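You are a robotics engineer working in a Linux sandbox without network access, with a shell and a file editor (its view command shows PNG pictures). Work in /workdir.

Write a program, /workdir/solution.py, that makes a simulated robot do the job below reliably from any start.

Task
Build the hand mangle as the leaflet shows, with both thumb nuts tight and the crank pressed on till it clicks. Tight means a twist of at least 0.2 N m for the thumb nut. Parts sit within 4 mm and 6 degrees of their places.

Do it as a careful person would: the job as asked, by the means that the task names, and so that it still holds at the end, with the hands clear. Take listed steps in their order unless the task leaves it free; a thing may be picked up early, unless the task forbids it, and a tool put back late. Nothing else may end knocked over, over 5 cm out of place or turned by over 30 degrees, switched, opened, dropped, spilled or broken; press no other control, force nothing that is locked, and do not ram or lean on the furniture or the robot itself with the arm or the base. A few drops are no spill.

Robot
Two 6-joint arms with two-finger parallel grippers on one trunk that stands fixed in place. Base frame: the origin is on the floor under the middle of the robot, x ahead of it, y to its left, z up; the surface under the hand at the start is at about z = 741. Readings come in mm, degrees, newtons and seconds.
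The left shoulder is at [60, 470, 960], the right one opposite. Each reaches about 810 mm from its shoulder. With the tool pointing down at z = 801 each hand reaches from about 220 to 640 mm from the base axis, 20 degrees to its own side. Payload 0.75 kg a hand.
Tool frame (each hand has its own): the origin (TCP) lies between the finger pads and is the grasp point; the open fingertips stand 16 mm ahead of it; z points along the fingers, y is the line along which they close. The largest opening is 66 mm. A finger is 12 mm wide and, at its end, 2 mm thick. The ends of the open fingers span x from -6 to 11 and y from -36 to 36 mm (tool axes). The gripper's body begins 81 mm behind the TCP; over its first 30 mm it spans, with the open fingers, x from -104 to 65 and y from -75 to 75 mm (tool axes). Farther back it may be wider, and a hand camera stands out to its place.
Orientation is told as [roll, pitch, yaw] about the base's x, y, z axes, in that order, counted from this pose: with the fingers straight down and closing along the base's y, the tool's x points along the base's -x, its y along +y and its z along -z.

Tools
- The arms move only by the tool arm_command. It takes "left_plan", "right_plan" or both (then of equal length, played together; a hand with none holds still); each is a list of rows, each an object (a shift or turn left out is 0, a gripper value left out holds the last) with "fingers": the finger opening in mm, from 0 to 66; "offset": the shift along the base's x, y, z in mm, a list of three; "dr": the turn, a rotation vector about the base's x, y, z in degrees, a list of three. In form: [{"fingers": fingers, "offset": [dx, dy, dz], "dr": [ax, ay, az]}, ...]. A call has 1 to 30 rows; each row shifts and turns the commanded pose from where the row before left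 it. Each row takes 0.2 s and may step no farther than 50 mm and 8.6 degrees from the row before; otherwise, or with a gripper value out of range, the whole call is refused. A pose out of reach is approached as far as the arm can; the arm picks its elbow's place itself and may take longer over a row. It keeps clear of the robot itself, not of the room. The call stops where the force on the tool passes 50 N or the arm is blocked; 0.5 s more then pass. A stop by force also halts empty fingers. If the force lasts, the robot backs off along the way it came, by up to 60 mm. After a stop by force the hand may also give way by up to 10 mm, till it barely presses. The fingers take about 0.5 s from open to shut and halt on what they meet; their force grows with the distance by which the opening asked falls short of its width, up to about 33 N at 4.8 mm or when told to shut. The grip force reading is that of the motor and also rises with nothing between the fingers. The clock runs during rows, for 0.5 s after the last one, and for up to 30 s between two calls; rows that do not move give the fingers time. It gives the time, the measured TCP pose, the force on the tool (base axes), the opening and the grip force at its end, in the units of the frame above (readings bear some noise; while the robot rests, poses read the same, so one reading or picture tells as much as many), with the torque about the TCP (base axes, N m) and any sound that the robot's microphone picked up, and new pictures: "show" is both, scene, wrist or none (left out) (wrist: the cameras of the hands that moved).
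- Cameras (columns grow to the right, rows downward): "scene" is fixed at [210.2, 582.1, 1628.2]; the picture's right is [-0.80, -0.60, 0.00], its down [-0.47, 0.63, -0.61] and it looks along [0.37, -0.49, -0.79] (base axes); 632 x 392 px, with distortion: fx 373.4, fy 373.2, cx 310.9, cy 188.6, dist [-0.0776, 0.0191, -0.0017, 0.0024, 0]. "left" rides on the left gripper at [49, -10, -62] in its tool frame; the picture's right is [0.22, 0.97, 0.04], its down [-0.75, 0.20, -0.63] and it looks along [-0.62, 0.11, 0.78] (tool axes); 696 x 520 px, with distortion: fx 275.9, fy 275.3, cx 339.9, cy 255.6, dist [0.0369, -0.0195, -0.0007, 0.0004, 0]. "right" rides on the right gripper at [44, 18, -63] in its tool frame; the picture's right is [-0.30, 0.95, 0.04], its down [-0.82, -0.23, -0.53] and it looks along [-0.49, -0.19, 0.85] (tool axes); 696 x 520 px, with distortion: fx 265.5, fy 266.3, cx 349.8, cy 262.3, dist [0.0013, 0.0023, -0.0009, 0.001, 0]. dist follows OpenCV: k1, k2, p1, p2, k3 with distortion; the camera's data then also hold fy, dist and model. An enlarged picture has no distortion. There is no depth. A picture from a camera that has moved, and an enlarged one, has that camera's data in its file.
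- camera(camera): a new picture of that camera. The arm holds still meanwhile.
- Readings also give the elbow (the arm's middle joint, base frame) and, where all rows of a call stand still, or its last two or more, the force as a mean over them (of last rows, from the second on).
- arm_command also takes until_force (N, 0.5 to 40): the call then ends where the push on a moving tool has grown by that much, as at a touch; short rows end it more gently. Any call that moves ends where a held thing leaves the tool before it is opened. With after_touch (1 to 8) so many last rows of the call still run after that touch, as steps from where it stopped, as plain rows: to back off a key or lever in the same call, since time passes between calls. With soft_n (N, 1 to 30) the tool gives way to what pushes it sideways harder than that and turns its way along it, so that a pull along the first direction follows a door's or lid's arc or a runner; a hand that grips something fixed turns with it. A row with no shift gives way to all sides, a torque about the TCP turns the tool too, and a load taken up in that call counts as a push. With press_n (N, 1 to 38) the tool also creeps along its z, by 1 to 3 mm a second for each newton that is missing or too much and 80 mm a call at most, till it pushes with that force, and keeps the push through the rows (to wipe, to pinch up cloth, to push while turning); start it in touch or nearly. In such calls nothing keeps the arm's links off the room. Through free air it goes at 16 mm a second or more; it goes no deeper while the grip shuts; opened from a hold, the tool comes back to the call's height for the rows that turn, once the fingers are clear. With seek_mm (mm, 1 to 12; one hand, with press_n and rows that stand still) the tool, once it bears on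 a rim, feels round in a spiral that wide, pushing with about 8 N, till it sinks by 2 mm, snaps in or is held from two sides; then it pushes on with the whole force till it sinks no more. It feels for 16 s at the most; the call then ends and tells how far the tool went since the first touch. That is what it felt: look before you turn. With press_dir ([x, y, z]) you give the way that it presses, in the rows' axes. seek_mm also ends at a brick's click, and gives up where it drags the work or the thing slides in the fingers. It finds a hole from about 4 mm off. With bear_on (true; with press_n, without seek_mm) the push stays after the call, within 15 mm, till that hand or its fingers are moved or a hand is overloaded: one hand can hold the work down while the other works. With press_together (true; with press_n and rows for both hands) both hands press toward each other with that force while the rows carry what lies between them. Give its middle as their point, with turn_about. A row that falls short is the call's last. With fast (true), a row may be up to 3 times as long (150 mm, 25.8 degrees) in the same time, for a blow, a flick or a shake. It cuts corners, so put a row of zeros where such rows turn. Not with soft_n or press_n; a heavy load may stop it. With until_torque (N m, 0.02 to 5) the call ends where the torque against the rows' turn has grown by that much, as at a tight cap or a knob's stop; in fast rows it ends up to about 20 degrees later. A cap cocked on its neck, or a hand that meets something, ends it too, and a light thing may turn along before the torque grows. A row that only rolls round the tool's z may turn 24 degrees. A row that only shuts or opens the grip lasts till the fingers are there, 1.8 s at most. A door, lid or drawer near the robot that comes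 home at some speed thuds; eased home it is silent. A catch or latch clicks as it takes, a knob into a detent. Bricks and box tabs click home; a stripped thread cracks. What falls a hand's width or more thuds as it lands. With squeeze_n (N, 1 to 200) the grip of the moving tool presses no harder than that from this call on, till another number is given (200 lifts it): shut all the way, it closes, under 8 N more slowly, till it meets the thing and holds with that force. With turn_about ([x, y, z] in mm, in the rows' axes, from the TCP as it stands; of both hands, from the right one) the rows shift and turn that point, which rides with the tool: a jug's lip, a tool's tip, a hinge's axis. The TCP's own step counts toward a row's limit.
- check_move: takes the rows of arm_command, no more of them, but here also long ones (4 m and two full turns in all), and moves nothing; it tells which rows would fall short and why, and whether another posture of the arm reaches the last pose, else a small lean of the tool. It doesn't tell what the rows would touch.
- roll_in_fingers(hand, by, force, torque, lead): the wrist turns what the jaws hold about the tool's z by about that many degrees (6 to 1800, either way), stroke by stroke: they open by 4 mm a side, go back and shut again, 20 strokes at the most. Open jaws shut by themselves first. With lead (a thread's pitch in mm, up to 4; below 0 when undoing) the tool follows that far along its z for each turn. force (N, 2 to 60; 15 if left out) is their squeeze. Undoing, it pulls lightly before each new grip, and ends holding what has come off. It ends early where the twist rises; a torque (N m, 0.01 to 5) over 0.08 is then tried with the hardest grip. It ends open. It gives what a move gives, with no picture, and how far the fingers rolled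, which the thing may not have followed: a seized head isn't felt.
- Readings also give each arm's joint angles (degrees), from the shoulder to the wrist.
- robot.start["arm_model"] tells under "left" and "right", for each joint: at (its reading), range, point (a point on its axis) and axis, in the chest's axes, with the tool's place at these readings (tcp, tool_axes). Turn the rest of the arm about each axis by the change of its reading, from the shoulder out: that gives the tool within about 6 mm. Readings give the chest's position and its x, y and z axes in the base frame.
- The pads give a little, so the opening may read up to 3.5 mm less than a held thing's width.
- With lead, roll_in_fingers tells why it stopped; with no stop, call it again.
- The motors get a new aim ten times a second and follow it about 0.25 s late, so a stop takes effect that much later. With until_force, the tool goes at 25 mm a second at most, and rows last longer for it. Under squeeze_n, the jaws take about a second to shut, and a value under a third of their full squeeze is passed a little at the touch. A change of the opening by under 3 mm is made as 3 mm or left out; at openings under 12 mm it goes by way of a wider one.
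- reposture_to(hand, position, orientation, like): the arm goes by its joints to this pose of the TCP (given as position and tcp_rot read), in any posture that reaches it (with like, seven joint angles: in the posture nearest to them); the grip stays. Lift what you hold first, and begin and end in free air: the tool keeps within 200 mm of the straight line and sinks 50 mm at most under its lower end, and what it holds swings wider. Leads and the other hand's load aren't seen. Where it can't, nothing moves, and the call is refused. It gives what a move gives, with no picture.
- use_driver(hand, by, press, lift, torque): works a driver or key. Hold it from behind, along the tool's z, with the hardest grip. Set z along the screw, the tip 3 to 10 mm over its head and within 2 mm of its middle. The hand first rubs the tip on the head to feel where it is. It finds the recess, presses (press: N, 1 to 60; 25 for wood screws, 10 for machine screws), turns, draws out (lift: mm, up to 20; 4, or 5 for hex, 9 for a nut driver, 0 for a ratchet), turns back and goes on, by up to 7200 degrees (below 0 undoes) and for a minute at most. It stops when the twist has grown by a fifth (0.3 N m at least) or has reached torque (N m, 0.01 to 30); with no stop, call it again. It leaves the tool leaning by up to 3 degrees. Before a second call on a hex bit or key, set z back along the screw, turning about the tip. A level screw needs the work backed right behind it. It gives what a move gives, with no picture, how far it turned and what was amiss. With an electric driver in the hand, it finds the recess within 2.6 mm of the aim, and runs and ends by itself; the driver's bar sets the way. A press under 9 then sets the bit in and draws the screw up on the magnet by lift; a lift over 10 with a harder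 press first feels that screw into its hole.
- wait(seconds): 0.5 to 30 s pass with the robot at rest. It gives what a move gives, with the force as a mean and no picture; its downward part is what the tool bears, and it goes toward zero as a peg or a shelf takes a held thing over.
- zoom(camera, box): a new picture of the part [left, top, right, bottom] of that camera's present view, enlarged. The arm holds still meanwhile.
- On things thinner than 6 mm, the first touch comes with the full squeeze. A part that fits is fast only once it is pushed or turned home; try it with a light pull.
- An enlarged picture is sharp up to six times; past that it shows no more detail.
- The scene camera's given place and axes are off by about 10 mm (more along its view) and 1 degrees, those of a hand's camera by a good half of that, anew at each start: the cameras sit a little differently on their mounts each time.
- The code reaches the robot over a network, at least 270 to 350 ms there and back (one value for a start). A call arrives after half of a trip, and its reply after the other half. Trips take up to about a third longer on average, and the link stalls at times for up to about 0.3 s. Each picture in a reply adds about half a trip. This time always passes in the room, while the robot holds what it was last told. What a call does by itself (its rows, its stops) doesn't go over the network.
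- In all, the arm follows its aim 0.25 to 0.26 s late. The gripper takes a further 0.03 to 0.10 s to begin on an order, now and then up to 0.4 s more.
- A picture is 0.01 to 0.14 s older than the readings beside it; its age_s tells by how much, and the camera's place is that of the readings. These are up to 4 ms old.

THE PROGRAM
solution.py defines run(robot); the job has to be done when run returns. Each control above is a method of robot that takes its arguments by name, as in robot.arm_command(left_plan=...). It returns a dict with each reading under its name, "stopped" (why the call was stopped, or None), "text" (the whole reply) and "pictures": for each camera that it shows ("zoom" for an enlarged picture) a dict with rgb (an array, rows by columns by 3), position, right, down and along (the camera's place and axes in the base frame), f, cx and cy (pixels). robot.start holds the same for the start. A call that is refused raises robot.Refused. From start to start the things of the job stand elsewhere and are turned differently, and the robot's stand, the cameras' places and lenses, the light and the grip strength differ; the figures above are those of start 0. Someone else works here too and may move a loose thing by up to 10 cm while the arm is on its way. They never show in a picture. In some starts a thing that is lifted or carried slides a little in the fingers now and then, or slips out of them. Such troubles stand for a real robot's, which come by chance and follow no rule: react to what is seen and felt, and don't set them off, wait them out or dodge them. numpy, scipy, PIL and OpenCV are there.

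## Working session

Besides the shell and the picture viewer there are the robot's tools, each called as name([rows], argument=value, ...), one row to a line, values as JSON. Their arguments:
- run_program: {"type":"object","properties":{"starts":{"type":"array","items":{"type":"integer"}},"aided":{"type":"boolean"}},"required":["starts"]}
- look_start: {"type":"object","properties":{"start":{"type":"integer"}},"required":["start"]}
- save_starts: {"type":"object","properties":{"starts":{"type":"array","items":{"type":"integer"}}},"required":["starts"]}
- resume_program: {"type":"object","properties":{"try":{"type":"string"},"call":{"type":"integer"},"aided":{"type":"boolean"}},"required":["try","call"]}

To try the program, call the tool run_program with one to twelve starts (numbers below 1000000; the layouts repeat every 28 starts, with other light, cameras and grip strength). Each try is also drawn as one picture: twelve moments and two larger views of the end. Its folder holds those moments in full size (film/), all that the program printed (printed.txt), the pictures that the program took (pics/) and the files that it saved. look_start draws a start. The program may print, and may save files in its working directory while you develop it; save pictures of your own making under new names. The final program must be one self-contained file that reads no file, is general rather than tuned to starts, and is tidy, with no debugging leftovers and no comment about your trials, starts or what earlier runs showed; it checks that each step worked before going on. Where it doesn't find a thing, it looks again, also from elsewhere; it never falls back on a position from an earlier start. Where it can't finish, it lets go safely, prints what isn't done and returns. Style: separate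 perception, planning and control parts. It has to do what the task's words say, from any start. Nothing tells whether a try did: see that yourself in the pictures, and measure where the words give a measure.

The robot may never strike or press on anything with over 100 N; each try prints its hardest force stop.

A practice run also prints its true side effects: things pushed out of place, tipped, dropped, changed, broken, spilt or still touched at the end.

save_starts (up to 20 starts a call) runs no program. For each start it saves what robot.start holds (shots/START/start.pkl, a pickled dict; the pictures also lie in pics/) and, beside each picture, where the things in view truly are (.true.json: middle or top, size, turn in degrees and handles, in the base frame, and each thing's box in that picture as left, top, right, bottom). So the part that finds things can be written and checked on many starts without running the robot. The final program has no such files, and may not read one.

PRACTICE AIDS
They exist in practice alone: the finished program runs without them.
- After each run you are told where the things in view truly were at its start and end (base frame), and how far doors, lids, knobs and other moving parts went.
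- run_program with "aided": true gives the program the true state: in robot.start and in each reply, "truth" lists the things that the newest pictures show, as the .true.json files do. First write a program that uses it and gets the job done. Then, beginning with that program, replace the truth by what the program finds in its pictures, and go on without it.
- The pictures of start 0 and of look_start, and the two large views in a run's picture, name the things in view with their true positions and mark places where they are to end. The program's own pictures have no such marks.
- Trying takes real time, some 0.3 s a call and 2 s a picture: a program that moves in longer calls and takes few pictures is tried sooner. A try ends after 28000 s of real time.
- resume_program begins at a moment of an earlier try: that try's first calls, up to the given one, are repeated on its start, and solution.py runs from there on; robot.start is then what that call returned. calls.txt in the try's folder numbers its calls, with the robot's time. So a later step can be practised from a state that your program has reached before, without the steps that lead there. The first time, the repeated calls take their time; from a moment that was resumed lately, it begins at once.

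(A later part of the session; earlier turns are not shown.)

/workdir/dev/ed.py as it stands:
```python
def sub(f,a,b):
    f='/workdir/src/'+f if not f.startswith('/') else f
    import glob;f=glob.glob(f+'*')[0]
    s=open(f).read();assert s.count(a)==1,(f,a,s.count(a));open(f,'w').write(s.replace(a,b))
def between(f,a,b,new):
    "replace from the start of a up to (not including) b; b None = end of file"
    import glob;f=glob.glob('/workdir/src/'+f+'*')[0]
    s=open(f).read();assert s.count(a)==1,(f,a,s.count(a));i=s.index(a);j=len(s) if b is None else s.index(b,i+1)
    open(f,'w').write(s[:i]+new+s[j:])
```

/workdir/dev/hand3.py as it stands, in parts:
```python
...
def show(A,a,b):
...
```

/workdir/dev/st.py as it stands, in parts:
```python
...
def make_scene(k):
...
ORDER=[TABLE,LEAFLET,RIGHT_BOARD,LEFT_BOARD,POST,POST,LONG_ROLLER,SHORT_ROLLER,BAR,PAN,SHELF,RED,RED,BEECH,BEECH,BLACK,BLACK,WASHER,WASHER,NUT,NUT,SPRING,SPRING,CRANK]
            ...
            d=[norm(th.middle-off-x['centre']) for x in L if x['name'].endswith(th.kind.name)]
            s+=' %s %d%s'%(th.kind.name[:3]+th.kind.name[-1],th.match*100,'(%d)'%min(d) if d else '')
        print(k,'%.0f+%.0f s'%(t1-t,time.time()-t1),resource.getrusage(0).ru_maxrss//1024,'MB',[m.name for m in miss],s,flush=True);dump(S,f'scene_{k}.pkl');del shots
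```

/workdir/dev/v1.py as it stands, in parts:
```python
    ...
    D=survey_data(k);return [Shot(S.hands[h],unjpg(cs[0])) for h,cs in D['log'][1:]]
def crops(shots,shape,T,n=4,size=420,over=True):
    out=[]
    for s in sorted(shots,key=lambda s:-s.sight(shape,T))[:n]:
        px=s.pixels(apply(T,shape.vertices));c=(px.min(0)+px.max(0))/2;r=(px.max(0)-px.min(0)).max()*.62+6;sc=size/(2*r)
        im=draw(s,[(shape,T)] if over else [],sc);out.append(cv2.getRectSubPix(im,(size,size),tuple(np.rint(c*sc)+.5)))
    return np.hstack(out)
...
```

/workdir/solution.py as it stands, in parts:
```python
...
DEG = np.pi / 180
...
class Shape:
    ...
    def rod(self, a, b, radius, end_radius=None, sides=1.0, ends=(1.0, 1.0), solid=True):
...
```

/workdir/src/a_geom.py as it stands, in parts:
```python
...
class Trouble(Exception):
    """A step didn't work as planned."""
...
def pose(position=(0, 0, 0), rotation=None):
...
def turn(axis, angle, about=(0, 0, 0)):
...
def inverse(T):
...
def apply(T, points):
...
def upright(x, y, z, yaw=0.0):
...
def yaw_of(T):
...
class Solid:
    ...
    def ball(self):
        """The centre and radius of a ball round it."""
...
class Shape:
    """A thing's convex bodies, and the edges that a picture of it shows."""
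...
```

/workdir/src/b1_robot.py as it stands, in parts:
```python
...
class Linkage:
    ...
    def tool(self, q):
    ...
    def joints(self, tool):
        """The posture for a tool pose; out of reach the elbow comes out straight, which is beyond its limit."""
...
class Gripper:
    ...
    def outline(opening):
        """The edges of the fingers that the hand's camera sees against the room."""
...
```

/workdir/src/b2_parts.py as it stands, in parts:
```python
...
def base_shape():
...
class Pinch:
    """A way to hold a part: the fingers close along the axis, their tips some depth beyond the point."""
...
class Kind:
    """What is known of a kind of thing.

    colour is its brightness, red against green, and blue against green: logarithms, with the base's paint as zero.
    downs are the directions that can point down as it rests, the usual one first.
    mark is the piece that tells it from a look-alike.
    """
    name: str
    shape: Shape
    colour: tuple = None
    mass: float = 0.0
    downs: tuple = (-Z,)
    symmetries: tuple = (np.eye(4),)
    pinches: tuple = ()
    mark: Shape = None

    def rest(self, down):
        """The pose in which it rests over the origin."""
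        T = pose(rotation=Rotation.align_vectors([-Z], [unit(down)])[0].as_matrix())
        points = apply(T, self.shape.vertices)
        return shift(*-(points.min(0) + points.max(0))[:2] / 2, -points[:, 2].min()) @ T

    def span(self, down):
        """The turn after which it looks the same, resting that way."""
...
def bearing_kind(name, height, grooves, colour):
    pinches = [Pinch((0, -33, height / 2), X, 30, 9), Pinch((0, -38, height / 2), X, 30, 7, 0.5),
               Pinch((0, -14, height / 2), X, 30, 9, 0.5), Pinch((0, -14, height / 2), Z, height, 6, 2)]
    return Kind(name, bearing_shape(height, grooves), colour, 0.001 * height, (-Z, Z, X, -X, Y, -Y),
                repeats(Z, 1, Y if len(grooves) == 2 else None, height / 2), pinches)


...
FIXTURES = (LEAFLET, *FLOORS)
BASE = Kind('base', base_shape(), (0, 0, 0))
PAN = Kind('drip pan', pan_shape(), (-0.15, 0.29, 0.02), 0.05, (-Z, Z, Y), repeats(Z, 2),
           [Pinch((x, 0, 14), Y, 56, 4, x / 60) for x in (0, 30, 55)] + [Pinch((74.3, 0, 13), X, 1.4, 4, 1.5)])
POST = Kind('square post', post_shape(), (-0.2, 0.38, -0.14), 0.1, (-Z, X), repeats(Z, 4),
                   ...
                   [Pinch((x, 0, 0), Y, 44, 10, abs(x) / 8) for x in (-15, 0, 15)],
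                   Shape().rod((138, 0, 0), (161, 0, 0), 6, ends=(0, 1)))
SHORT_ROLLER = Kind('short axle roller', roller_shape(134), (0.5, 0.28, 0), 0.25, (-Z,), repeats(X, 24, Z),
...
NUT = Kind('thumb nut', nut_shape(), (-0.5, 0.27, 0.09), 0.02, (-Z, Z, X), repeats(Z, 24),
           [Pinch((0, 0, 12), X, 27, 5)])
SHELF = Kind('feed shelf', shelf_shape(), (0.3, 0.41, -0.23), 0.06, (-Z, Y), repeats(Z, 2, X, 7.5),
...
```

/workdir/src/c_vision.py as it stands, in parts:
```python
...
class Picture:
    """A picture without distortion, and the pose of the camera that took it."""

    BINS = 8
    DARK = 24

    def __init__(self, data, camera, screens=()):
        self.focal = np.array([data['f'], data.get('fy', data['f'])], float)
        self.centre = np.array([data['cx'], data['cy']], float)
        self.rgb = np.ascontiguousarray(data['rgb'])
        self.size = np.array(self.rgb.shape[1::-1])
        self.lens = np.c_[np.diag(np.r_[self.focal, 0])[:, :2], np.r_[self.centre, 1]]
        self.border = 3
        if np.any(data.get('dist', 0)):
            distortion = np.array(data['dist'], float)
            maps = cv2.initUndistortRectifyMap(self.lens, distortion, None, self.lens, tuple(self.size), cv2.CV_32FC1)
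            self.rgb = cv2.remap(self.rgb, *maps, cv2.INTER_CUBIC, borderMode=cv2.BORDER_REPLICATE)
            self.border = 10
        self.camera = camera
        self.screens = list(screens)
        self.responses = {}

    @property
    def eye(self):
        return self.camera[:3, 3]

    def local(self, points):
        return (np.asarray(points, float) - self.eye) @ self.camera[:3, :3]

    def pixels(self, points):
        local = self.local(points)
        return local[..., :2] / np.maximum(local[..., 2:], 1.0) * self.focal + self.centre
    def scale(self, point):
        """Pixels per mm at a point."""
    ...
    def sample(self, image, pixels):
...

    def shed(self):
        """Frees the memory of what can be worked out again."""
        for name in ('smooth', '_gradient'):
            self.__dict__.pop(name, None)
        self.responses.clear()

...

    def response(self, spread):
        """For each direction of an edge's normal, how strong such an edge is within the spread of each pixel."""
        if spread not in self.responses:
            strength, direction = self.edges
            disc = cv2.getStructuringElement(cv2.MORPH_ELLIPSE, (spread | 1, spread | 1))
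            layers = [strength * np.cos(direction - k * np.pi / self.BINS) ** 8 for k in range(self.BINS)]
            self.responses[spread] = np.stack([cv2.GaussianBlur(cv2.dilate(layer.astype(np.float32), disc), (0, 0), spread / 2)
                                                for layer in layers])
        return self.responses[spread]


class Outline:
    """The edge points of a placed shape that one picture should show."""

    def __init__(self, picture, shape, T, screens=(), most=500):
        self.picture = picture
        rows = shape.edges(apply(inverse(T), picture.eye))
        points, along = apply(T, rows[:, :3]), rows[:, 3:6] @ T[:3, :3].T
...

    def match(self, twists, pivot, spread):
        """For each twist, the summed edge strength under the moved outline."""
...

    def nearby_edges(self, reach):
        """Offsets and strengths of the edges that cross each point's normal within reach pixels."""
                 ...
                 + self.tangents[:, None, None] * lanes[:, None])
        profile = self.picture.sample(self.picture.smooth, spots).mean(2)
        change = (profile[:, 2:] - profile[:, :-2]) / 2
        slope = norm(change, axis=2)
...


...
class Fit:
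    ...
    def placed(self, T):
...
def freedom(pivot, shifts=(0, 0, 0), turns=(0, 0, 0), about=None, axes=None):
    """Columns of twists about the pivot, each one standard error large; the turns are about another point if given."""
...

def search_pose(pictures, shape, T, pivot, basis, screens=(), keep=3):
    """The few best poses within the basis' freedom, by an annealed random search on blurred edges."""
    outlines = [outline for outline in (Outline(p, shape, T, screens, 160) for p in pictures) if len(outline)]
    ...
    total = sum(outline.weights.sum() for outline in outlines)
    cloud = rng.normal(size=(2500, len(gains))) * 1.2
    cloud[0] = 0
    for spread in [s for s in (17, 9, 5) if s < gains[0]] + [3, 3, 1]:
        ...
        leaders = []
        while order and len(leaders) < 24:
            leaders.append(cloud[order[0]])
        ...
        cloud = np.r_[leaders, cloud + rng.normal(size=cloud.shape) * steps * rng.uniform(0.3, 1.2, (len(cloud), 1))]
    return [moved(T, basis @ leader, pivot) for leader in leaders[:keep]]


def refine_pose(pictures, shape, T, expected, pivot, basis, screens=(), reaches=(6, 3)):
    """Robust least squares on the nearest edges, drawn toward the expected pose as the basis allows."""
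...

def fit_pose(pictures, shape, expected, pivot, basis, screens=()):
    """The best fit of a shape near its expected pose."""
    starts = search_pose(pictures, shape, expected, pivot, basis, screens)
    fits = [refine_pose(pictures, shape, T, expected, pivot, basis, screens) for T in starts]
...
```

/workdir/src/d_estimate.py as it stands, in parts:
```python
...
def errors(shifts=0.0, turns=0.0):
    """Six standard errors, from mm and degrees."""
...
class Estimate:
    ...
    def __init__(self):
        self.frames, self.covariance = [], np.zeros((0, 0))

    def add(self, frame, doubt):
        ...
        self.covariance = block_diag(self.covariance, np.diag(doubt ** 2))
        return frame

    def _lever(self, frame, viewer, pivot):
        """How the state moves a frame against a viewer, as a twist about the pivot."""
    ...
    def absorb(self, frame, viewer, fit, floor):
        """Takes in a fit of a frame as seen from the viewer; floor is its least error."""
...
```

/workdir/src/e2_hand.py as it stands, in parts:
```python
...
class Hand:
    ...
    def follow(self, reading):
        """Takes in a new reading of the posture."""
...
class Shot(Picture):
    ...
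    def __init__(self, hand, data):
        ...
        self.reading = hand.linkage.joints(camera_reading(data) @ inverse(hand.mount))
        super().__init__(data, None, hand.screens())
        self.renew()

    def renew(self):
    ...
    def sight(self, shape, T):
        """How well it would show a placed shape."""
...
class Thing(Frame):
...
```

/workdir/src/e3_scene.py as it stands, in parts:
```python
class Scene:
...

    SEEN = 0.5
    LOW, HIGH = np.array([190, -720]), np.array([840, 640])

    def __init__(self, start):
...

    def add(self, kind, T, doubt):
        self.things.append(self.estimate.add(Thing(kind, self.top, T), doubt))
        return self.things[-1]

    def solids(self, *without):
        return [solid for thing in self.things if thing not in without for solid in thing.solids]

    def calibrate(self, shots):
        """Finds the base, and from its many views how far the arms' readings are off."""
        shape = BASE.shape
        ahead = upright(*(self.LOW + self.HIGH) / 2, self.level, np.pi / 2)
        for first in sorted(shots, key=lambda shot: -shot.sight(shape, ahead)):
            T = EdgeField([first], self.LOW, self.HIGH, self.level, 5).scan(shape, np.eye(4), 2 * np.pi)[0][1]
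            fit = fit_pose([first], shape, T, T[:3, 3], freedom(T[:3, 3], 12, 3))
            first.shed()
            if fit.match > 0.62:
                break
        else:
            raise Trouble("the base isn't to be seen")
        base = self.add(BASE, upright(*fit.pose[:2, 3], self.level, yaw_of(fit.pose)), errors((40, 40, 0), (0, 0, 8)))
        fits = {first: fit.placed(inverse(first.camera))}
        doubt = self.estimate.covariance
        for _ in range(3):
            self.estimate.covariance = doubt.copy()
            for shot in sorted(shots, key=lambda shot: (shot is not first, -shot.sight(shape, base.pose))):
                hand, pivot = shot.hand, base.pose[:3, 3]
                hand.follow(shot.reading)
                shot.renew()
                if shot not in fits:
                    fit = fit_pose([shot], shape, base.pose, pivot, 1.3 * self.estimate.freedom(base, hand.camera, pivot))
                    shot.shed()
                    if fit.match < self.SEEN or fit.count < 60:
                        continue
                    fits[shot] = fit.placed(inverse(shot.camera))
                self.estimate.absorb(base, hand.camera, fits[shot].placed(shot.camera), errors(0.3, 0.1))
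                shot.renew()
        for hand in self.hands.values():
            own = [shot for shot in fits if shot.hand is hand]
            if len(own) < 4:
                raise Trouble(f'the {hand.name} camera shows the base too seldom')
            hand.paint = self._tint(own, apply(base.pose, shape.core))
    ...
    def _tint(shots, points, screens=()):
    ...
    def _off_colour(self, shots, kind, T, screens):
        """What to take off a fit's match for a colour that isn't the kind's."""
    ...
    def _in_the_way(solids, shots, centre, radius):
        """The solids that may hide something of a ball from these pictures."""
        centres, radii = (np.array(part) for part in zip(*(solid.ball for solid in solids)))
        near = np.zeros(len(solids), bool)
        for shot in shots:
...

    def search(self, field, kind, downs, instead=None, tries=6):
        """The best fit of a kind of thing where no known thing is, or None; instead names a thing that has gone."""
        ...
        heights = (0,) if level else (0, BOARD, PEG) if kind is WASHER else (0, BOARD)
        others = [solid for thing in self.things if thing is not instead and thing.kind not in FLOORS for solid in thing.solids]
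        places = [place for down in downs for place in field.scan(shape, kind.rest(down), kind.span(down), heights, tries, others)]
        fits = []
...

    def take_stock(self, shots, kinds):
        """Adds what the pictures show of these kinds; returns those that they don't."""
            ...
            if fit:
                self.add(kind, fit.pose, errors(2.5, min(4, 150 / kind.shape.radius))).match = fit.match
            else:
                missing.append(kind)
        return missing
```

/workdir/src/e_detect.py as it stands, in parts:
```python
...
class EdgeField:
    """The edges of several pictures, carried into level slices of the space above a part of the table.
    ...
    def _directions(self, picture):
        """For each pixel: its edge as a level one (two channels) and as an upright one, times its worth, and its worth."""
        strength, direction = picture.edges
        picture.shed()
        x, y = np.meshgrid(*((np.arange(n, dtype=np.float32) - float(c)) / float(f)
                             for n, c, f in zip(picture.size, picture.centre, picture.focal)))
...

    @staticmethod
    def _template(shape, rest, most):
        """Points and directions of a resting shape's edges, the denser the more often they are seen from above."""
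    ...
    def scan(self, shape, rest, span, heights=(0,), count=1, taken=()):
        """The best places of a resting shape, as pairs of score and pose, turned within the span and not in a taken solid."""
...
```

View /workdir/m.png

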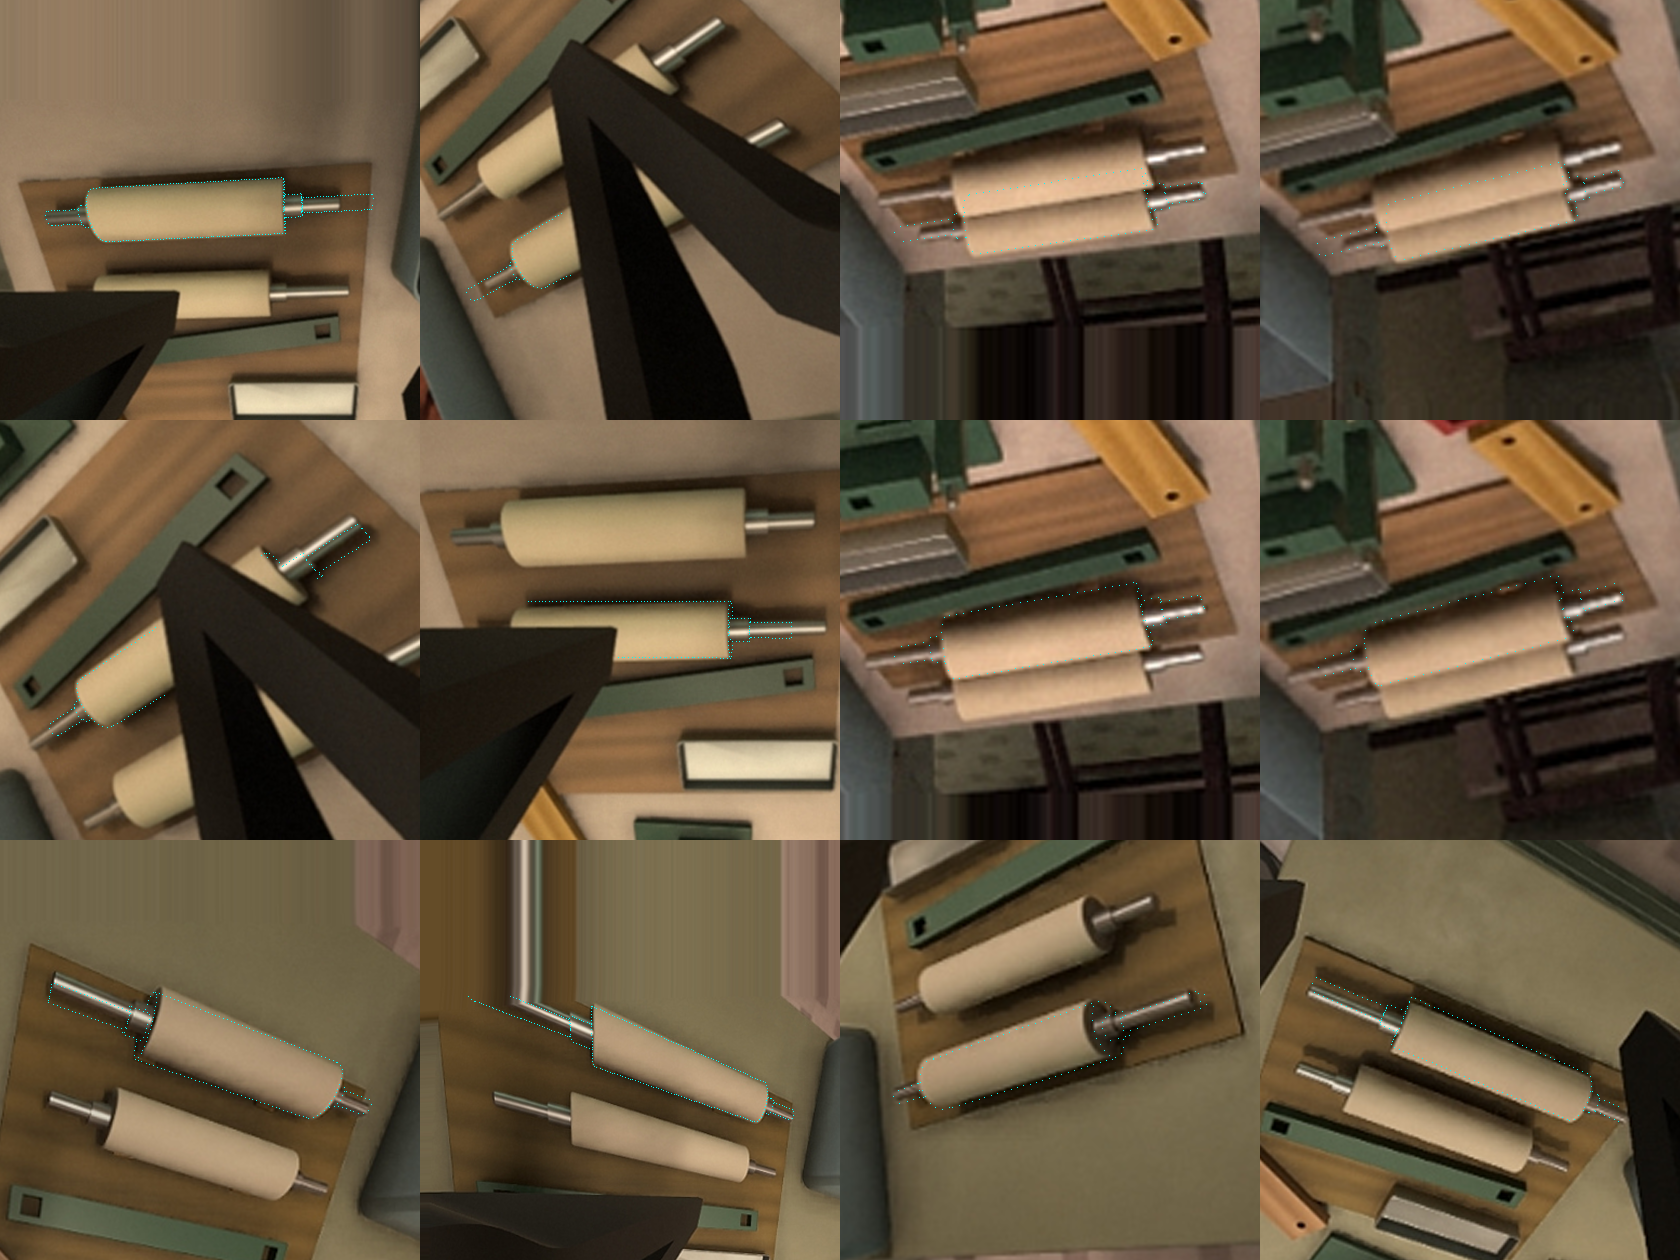

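```bash
cd /workdir/dev; python - <<'E'
from ed import *
sub('c_vision',"        self.responses = {}\n","")
sub('c_vision',"    BINS = 8\n    DARK = 24\n","    DARK = 24\n")
between('c_vision',"    def shed(self):","    @property\n    def mask",'''    def smooth(self, low=(0, 0), high=(None, None)):
        return cv2.GaussianBlur(self.rgb[low[1]:high[1], low[0]:high[0]].astype(np.float32), (0, 0), 0.7)

    def _gradient(self, *box):
        smooth = cv2.GaussianBlur(np.log(self.smooth(*box) + self.DARK), (0, 0), 0.7)
        gx, gy = (cv2.Sobel(smooth, cv2.CV_32F, *order, scale=1 / 8) for order in ((1, 0), (0, 1)))
        xx, xy, yy = (cv2.GaussianBlur(cv2.transform(a * b, np.ones((1, 3))), (0, 0), 0.8)
                      for a, b in ((gx, gx), (gx, gy), (gy, gy)))
        return np.sqrt(np.hypot(xx - yy, 2 * xy)), 0.5 * np.arctan2(2 * xy, xx - yy)

    @cached_property
    def faint(self):
        """The gradient at which an edge counts half."""
        return max(0.025, 4.0 * float(np.percentile(self._gradient()[0][::3, ::3], 35)))

    def edges(self, *box):
        """For each pixel, how clear an edge it is (0 to 1), and the direction of that edge's normal."""
        strength, direction = self._gradient(*box)
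        around = cv2.GaussianBlur(strength, (0, 0), 4.0)
        return strength ** 2 / (strength ** 2 + self.faint ** 2 + (0.8 * around) ** 2), direction

''')
between('c_vision',"\n    def response(self","\n\nclass Outline","")
sub('c_vision','''should show."""

''','''should show."""

    BINS = 8

''')
between('c_vision',"    def match(self","    def nearby_edges",'''    def _box(self, pixels, margin):
        pixels = pixels.reshape(-1, 2)
        low = np.clip(pixels.min(0) - margin, 0, self.picture.size - 8).astype(int)
        return low, np.clip(pixels.max(0) + margin, low + 8, self.picture.size).astype(int)

    def match(self, twists, pivot, spread):
        """For each twist, the summed strength of like edges within the spread of the moved outline."""
        picture = self.picture
        turns = Rotation.from_rotvec(twists[:, 3:]).as_matrix().astype(np.float32)
        points = (self.points - pivot).astype(np.float32) @ turns.transpose(0, 2, 1) + (pivot + twists[:, None, :3])
        pixels = np.clip(np.rint(picture.pixels(points)).astype(int), 0, picture.size - 1)
        low, high = self._box(pixels, spread + 8)
        strength, direction = picture.edges(low, high)
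        disc = cv2.getStructuringElement(cv2.MORPH_ELLIPSE, (spread, spread))
        layers = (strength * np.square(np.square(np.cos(direction - k * np.pi / self.BINS) ** 2)) for k in range(self.BINS))
        response = np.stack([cv2.GaussianBlur(cv2.dilate(layer, disc), (0, 0), spread / 2) for layer in layers])
        bins = np.rint(np.arctan2(self.normals[:, 1], self.normals[:, 0]) * self.BINS / np.pi).astype(int) % self.BINS
        return response[bins, pixels[..., 1] - low[1], pixels[..., 0] - low[0]] @ self.weights

''')
sub('c_vision',"        profile = self.picture.sample(self.picture.smooth, spots).mean(2)\n","        low, high = self._box(spots, 4)\n        profile = self.picture.sample(self.picture.smooth(low, high), spots - low).mean(2)\n")
sub('e_detect',"picture.edges\n        picture.shed()\n","picture.edges()\n")
sub('e2_hand',"        super().__init__(data, None, hand.screens())\n","        super().__init__(data, None, hand.screens())\n        self.fits = {}\n")
between('e3_scene',"    def add(self","    @staticmethod\n    def _tint",'''    def add(self, kind, T, doubt):
        self.things.append(self.estimate.add(Thing(kind, self.top, T), doubt))
        return self.things[-1]

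    def solids(self, *without):
        return [solid for thing in self.things if thing not in without for solid in thing.solids]

    def bodies(self, *without):
        return self.solids(*without, *(thing for thing in self.things if thing.kind in FLOORS))

    def refit(self, shot, thing, least=20):
        """Corrects the estimate by what a picture shows of a thing: True if seen, False if missed, None if out of view."""
        shape, pivot, camera = thing.kind.shape, thing.middle, shot.hand.camera
        shot.hand.follow(shot.reading)
        shot.renew()
        screens = self._in_the_way(self.bodies(thing), [shot], pivot, shape.radius)
        fit = fit_pose([shot], shape, thing.pose, pivot, 1.3 * self.estimate.freedom(thing, camera, pivot), screens)
        if fit.count < least:
            return None
        if fit.match > self.SEEN:
            shot.fits[thing] = fit.placed(inverse(shot.camera))
            self.estimate.absorb(thing, camera, fit, self.FLOOR)
            shot.renew()
        return fit.match > self.SEEN

    def settle(self, shots):
        """Works the estimate out anew from the fits in pictures of a scene that stood still."""
        for _ in range(2):
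            self.estimate.restart()
            for shot in shots:
                shot.hand.follow(shot.reading)
                for thing, fit in shot.fits.items():
                    shot.renew()
                    self.estimate.absorb(thing, shot.hand.camera, fit.placed(shot.camera), self.FLOOR)
        for shot in shots:
            shot.renew()

    def calibrate(self, shots):
        """Finds the base, and from its many views how far the arms' readings are off."""
        shape = BASE.shape
        ahead = upright(*(self.LOW + self.HIGH) / 2, self.level, np.pi / 2)
        for first in sorted(shots, key=lambda shot: -shot.sight(shape, ahead)):
            T = EdgeField([first], self.LOW, self.HIGH, self.level, 5).scan(shape, np.eye(4), 2 * np.pi)[0][1]
            fit = fit_pose([first], shape, T, T[:3, 3], freedom(T[:3, 3], 12, 3))
            if fit.match > 0.62:
                break
        else:
            raise Trouble("the base isn't to be seen")
        base = self.add(BASE, upright(*fit.pose[:2, 3], self.level, yaw_of(fit.pose)), errors((40, 40, 0), (0, 0, 8)))
        for shot in sorted(shots, key=lambda shot: (shot is not first, -shot.sight(shape, base.pose))):
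            self.refit(shot, base, 60)
        self.settle(shots)
        for hand in self.hands.values():
            own = [shot for shot in shots if shot.hand is hand and shot.fits]
            if len(own) < 4:
                raise Trouble(f'the {hand.name} camera shows the base too seldom')
            hand.paint = self._tint(own, apply(base.pose, shape.core))

''')
sub('e3_scene',"    SEEN = 0.5\n","    SEEN = 0.5\n    FLOOR = errors(0.3, 0.1)\n")
sub('e3_scene',"""        centres, radii = (np.array(part) for part in zip(*(solid.ball for solid in solids)))
""","""        centres = np.reshape([solid.ball[0] for solid in solids], (-1, 3))
        radii = np.array([solid.ball[1] for solid in solids])
""")
sub('e3_scene',"        others = [solid for thing in self.things if thing is not instead and thing.kind not in FLOORS for solid in thing.solids]\n","        others = self.bodies(instead)\n")
sub('e3_scene',"""                self.add(kind, fit.pose, errors(2.5, min(4, 150 / kind.shape.radius))).match = fit.match
            else:
                missing.append(kind)
""","""                thing = self.add(kind, fit.pose, errors((8, 8, 0), (0, 0, 2)) if kind in FIXTURES else errors(6, 3))
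                thing.match = fit.match
                for shot in sorted(shots, key=lambda shot: -shot.sight(kind.shape, fit.pose))[:5 * (kind not in FIXTURES)]:
                    self.refit(shot, thing)
            else:
                missing.append(kind)
        self.settle(shots)
""")
sub('d_estimate',"        self.frames, self.covariance = [], np.zeros((0, 0))\n","        self.frames, self.doubts, self.covariance = [], np.zeros(0), np.zeros((0, 0))\n")
sub('d_estimate',"""        return frame

    def _lever""","""        self.doubts = np.r_[self.doubts, doubt]
        return frame

    def restart(self):
        \"\"\"Forgets all evidence, but keeps the poses.\"\"\"
        self.covariance = np.diag(self.doubts ** 2)

    def _lever""")
E
cat > st2.py <<'E'
from st import *
import resource
for k in map(int,sys.argv[1:]):
    t=time.time();S,shots=make_scene(k);t1=time.time();o0={h:H.joints.offsets/DEG for h,H in S.hands.items()};miss=S.take_stock(shots,ORDER);print(k,t1-t,time.time()-t1,resource.getrusage(0).ru_maxrss//1024)
    for h,H in S.hands.items(): print(o0[h],H.joints.offsets/DEG,H.camera.local[:3,3]-H.mount[:3,3])
    for s in shots:
        s.hand.tool.local=np.eye(4);s.renew()
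        print(s.hand.name[0],s.eye.round(),' '.join('%s(%.0f,%.0f)'%(t.kind.name[:3],*((s.pixels(apply(f.placed(s.camera).pose,t.kind.shape.middle))-s.pixels(t.middle))/s.scale(t.middle))) for t,f in s.fits.items()))
E
python st2.py 8 18
```

```text
8 3.201314687728882 27.684465885162354 270
[ 0.01 -0.18 -0.38  0.17  0.41 -4.01] [ 0.09 -0.37 -0.25  0.19  0.32 -3.93] [-2.59 -3.35 -7.15]
[-0.29 -0.29  0.08  0.88 -0.6  -1.32] [-0.38 -0.   -0.22  0.85 -0.54 -1.51] [  6.42  -0.39 -10.23]
l [ 489.  524. 1136.] bas(-0,-1) lon(-0,1) sho(-0,1) top(-1,0) bla(-1,1)
l [ 455.  167. 1110.] bas(-0,-0) lon(0,-1) sho(0,-1)
l [ 361.  138. 1114.] bas(-0,-0) lon(1,-2) sho(1,-1) top(-1,-1) fee(0,-0) thu(-0,-1) thu(-0,-1) pre(0,-0)
l [ 271.   23. 1057.] bas(1,1) dri(-5,-0) red(-0,2) bee(2,2) bee(1,2) cra(-0,2)
l [ 364.  157. 1131.] bas(1,0) squ(2,1) dri(1,3) fee(1,0)
l [ 508.  219. 1159.] bas(1,-0) fee(1,0) bla(1,-2) bla(0,-2)
l [ 250.  454. 1177.] bas(-1,-1) lon(-1,-0) sho(-1,-1) top(-1,-1)
r [ 281. -543. 1151.] bas(0,-1) squ(1,-1) red(0,-0) bee(-0,0) bla(-0,0) bla(-0,0) was(-0,0) was(0,0) thu(0,-1) pre(-1,0) pre(-0,-2)
r [ 434. -617. 1174.] bas(-0,-2) squ(0,-1) squ(-0,0) red(1,-1) bee(0,-1) bla(1,-1) bla(1,-1) was(1,-1) was(1,-1) pre(1,-1)
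r [ 352. -104. 1169.] bas(-1,1) red(-1,1) bee(-1,1) bla(-2,2) was(-0,0) thu(-0,-0) pre(-1,2) cra(-0,1)
r [ 304. -130. 1100.] bas(-0,-1) squ(-2,2) squ(-1,1) dri(2,-1) red(-1,-1) bee(0,-1) bee(-2,-1) cra(0,-1)
r [ 432.  -12. 1142.] bas(0,0) lon(-1,1) fee(0,-1) red(-0,0) cra(-0,-0)
r [ 545. -159. 1199.] bas(0,1) squ(-1,0) squ(-0,0) dri(1,-1) red(-1,1) bee(-1,2) cra(0,1)
r [ 563. -249. 1130.] bas(1,1) top(0,1) dri(1,-0) fee(0,1) red(0,1) bee(-1,2) bla(0,2) was(-0,1) was(0,1) thu(1,1) thu(-0,1) pre(-1,3) pre(-0,1)
r [ 414. -308. 1140.] bas(1,0) sho(0,-0) top(-0,0) red(0,-0) was(1,1) was(1,1) thu(-0,0) thu(0,0) pre(-1,-0)
r [ 321. -380. 1166.] bas(-0,-0) squ(1,0) squ(-3,1) red(-0,-0) bee(0,-1) bla(-0,-1) was(-0,-0) thu(0,-0) thu(0,0) pre(-0,-0) pre(0,-1)
18 3.3669216632843018 26.842560291290283 276
[ 0.34 -0.23  0.52 -0.66 -1.05  1.31] [ 0.37 -0.15  0.45 -0.62 -1.04  1.22] [-0.59  3.11 -8.  ]
[-0.78 -0.05  0.11  2.28 -0.66 -0.46] [-0.79  0.07 -0.02  2.25 -0.65 -0.52] [-2.15  0.34  9.82]
l [ 497.  522. 1139.] bas(0,0) lon(0,1) sho(-0,1) top(0,1) dri(-1,1)
l [ 461.  158. 1112.] bas(0,0) dri(-0,-1)
l [ 367.  143. 1115.] bas(0,1) fee(-0,1) red(0,1) red(1,1) bla(0,1) thu(0,1)
l [ 272.   29. 1056.] bas(0,-1) squ(1,-1) squ(-1,-1) red(0,-0) bee(1,-0) bla(1,-0) pre(1,-0)
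l [ 366.  168. 1128.] bas(0,0) red(0,0) bee(0,1) bla(-0,0) thu(0,0)
l [ 501.  221. 1161.] bas(-1,0) top(-0,0) dri(-0,-0) fee(-1,0) red(-0,-0) thu(-1,0)
l [ 247.  460. 1170.] bas(1,-1) lon(1,-1) sho(0,0) top(1,-1) dri(0,-1) fee(0,-0)
r [ 282. -530. 1124.] bas(0,0) lon(-1,1) sho(-0,1) bee(-0,0) was(0,1) was(0,1) thu(0,0) pre(-0,1) cra(-0,1)
r [ 435. -604. 1151.] bas(-0,-1) squ(0,-0) bee(1,-0) bee(0,-0) thu(1,-0) cra(0,-0)
r [ 357. -107. 1138.] bas(-1,0) red(-1,0) red(-0,0) bla(-1,0) bla(-0,0) was(-0,-0) was(-0,-0) thu(-1,0) thu(-0,0) pre(-0,-0) pre(-0,0)
r [ 326. -132. 1077.] bas(0,-1) squ(-0,1) squ(1,-0) bee(-0,-1) cra(-0,-1)
r [ 438.   -5. 1114.] bas(0,0) dri(0,-0) fee(0,1) red(0,0) bla(-0,0)
r [ 552. -155. 1170.] bas(0,1) squ(-0,1) squ(1,-1) bee(-0,1) bee(-0,0) cra(-0,1)
r [ 556. -240. 1108.] bas(0,-0) squ(-0,0) fee(0,-0) red(-0,0) bla(-0,-0) bla(1,1) was(-0,0) was(-1,-0) thu(-0,0) pre(-1,0) pre(-1,0)
r [ 416. -296. 1119.] bas(0,-0) squ(0,-1) lon(1,0) sho(1,0) top(1,1) bee(0,-0) bla(-0,-0) bla(-0,-1) was(0,0) was(0,1) thu(0,0) pre(0,-0) pre(0,-0)
r [ 325. -372. 1134.] bas(-0,0) lon(-1,0) sho(-1,-1) top(-0,-0) red(0,0) bee(-0,0) was(0,0) was(0,-0) thu(-0,1) pre(0,-0) pre(-0,0) cra(-0,-0)
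```

```bash
cd /workdir/dev; python - <<'E'
from ed import *
sub('c_vision',"    cloud = rng.normal(size=(2500, len(gains))) * 1.2\n","    effort = int(np.clip(0.2 * np.prod(1 + gains / 3), 6, 24))\n    cloud = rng.normal(size=(100 * effort, len(gains))) * 1.2\n")
sub('c_vision',"len(leaders) < 24","len(leaders) < effort")
sub('c_vision',"""def fit_pose(pictures, shape, expected, pivot, basis, screens=()):""","""def fit_pose(pictures, shape, expected, pivot, basis, screens=(), tries=3):""")
sub('c_vision',"starts = search_pose(pictures, shape, expected, pivot, basis, screens)","starts = search_pose(pictures, shape, expected, pivot, basis, screens)[:tries]")
sub('c_vision',", screens=(), keep=3):",", screens=()):")
sub('c_vision',"leaders[:keep]","leaders")
sub('c_vision',"The few best poses","The best poses")
between('e3_scene',"    def search(self","    def take_stock",'''    def _try_out(self, shots, kind, T, others):
        """The fit of a kind of thing near a pose, turned round as it fits best, and its merit."""
        shape, pivot = kind.shape, apply(T, kind.shape.middle)
        shots = sorted(shots, key=lambda shot: -shot.sight(shape, T))[:4]
        screens = self._in_the_way(others, shots, pivot, shape.radius)
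        off_colour = self._off_colour(shots, kind, T, screens)
        if off_colour > 0.3:
            return None, 0.0
        basis = freedom(pivot, (4, 4, 0), (0, 0, 2)) if kind in FLAT else freedom(pivot, 3, min(7, 350 / shape.radius))
        fits = [fit_pose(shots, shape, T, pivot, basis, screens, 1)]
        if fits[0].match - off_colour < (0.15 if kind in FIXTURES else 0.45):
            return None, 0.0
        fits += [fit_pose(shots, shape, fits[0].pose @ likeness, pivot, basis / 2, screens, 1) for likeness in kind.likenesses]
        merits = [fit.match - off_colour for fit in fits]
        if kind.mark:
            merits += np.array([refine_pose(shots, kind.mark, f.pose, f.pose, pivot, basis / 9, screens, (3,)).match for f in fits])
        return fits[np.argmax(merits)], max(merits)

    def search(self, field, kind, downs, instead=None, tries=6):
        """The best fit of a kind of thing where no known thing is, or None; instead names a thing that has gone."""
        heights = (0,) if kind in FLAT else (0, BOARD, PEG) if kind is WASHER else (0, BOARD)
        others = self.bodies(instead)
        places = [place for down in downs for place in field.scan(kind.shape, kind.rest(down), kind.span(down), heights, tries, others)]
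        best, most = None, 0.0
        for score, T in sorted(places, key=lambda place: -place[0])[:tries + len(downs)]:
            if score + 0.8 + bool(kind.mark) > most:
                fit, merit = self._try_out(field.pictures, kind, T, others)
                if fit and score + merit > most:
                    best, most = fit, score + merit
        return best

''')
sub('b2_parts',"BASE = Kind('base', base_shape(), (0, 0, 0))\n","BASE = Kind('base', base_shape(), (0, 0, 0))\nFLAT = (BASE, *FIXTURES)\n")
sub('b2_parts',"    mark is the piece that tells it from a look-alike.\n","    likenesses are the turns after which it looks nearly the same, and mark is a piece that tells them apart.\n")
sub('b2_parts',"    mark: Shape = None\n","    likenesses: tuple = ()\n    mark: Shape = None\n")
sub('b2_parts',"""    return Kind(name, bearing_shape""","""    likenesses = [turn(axis, np.pi, np.array([0, -14, height / 2])) for axis in ((Z,) if len(grooves) == 2 else (X, Y, Z))]
    return Kind(name, bearing_shape""")
sub('b2_parts',"height / 2), pinches)","height / 2), pinches, likenesses)")
sub('b2_parts',"                   Shape().rod((138","                   [turn(Z, np.pi)], Shape().rod((138")
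sub('b2_parts',"[Pinch((0, 0, 12), X, 27, 5)])","[Pinch((0, 0, 12), X, 27, 5)], [turn(X, np.pi, 9 * Z)])")
E
sed -i "s/th.match\*100,/th.match*100,('!' if th.pose[2,2]<.9 and th.kind.downs[0][2]==-1 and 'roll' not in th.kind.name else '')+/; s/+'(%d)'%min(d) if d else '')/+('(%d)'%min(d) if d else ''))/" st.py
(python st.py 0 1 2 3 5 > o1.txt 2>&1 &  python st.py 6 8 13 15 18 > o2.txt 2>&1; wait); cat o1.txt o2.txt
```

```text
0 3+32 s 244 MB []  tabe 40 leat 57 rigd 44 lefd 61 squt 68(2) squt 67(2) lonr 57(3) shor 59(3) topr 73(1) drin 71(6) feef 56(2) redg 77(1) redg 71(2) beeg 78(1) beeg 73(3) blag 79(3) blag 73(1) wasr 79(65) wasr 76(2) thut 76 thut 74 preg 66(2) preg 68(230) crak 60
1 3+33 s 248 MB []  tabe 55 leat 44 rigd 56 lefd 52 squt 63(1) squt 67(2) lonr 50(1) shor 63(3) topr 56(2) drin 67(8) feef 74(2) redg 72(0) redg 77(1) beeg 69(1) beeg 66!(2) blag 80(1) blag 81(4) wasr 78(63) wasr 66(1) thut 70 thut 74 preg 67(3) preg 64(139) crak 67
2 4+33 s 248 MB []  tabe 42 leat 43 rigd 68 lefd 59 squt 67(1) squt 66(2) lonr 48(9) shor 54(1) topr 82(0) drin 61(5) feef 73(1) redg 73(1) redg 67(2) beeg 64!(3) beeg 75(2) blag 83(1) blag 66(1) wasr 79(66) wasr 85(2) thut 68 thut 70 preg 64(2) preg 60(116) crak 74
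3 3+34 s 248 MB []  tabe 50 leat 47 rigd 37 lefd 39 squt 63(12) squt 68(7) lonr 54(1) shor 64(1) topr 86(1) drin 75(3) feef 83(2) redg 77(3) redg 81(1) beeg 79(3) beeg 70!(140) blag 81(1) blag 59(275) wasr 78(66) wasr 72(2) thut 77 thut 77 preg 71(153) preg 63(2) crak 72
5 3+32 s 249 MB []  tabe 47 leat 47 rigd 50 lefd 51 squt 63(3) squt 62(3) lonr 63(1) shor 58(1) topr 73(0) drin 67(3) feef 74(1) redg 79(1) redg 77(3) beeg 77(1) beeg 75(1) blag 76(2) blag 84(1) wasr 77(66) wasr 78(1) thut 79 thut 69 preg 72(2) preg 69(166) crak 72
6 3+32 s 244 MB []  tabe 37 leat 64 rigd 73 lefd 60 squt 66(4) squt 69(4) lonr 58(7) shor 58(5) topr 83(3) drin 73(5) feef 71(2) redg 82(3) redg 84(4) beeg 75(6) beeg 77(5) blag 71(4) blag 73(4) wasr 73(4) wasr 69(63) thut 80 thut 70 preg 72(4) preg 61(227) crak 73
8 3+34 s 247 MB []  tabe 41 leat 43 rigd 60 lefd 45 squt 65(2) squt 64(2) lonr 56(1) shor 70(2) topr 78(1) drin 50(5) feef 58(0) redg 77(0) redg 68(2) beeg 76(2) beeg 66(3) blag 74(4) blag 75(3) wasr 84(2) wasr 78(65) thut 79 thut 75 preg 64(0) preg 55(216) crak 63
13 3+31 s 247 MB []  tabe 37 leat 57 rigd 75 lefd 72 squt 71(2) squt 65(2) lonr 57(4) shor 67(4) topr 83(2) drin 77(4) feef 78(1) redg 81(2) redg 82(1) beeg 80(1) beeg 78(3) blag 82(2) blag 82(4) wasr 82(65) wasr 79(3) thut 79 thut 76 preg 68(3) preg 66(146) crak 70
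15 3+33 s 247 MB []  tabe 35 leat 44 rigd 69 lefd 60 squt 71(0) squt 65(4) lonr 56(7) shor 48(4) topr 81(2) drin 70(3) feef 88(1) redg 77(1) redg 61(3) beeg 74(2) beeg 79(2) blag 76(3) blag 72(3) wasr 77(3) wasr 72(63) thut 79 thut 79 preg 67(4) preg 63(120) crak 61
18 3+31 s 249 MB []  tabe 48 leat 44 rigd 74 lefd 67 squt 68(7) squt 57(2) lonr 64(3) shor 65(2) topr 77(1) drin 70(16) feef 54(1) redg 66(1) redg 62(1) beeg 70(2) beeg 78(2) blag 80(1) blag 74(1) wasr 78(1) wasr 74(64) thut 81 thut 78 preg 69(113) preg 70(1) crak 74
```

```bash
cd /workdir/dev; sed -i 's/n=4,size=420/n=5,size=300/' v1.py; python v1.py 1:beech 3:beech 18:drip 0:feed
```

```text
(no output)
```

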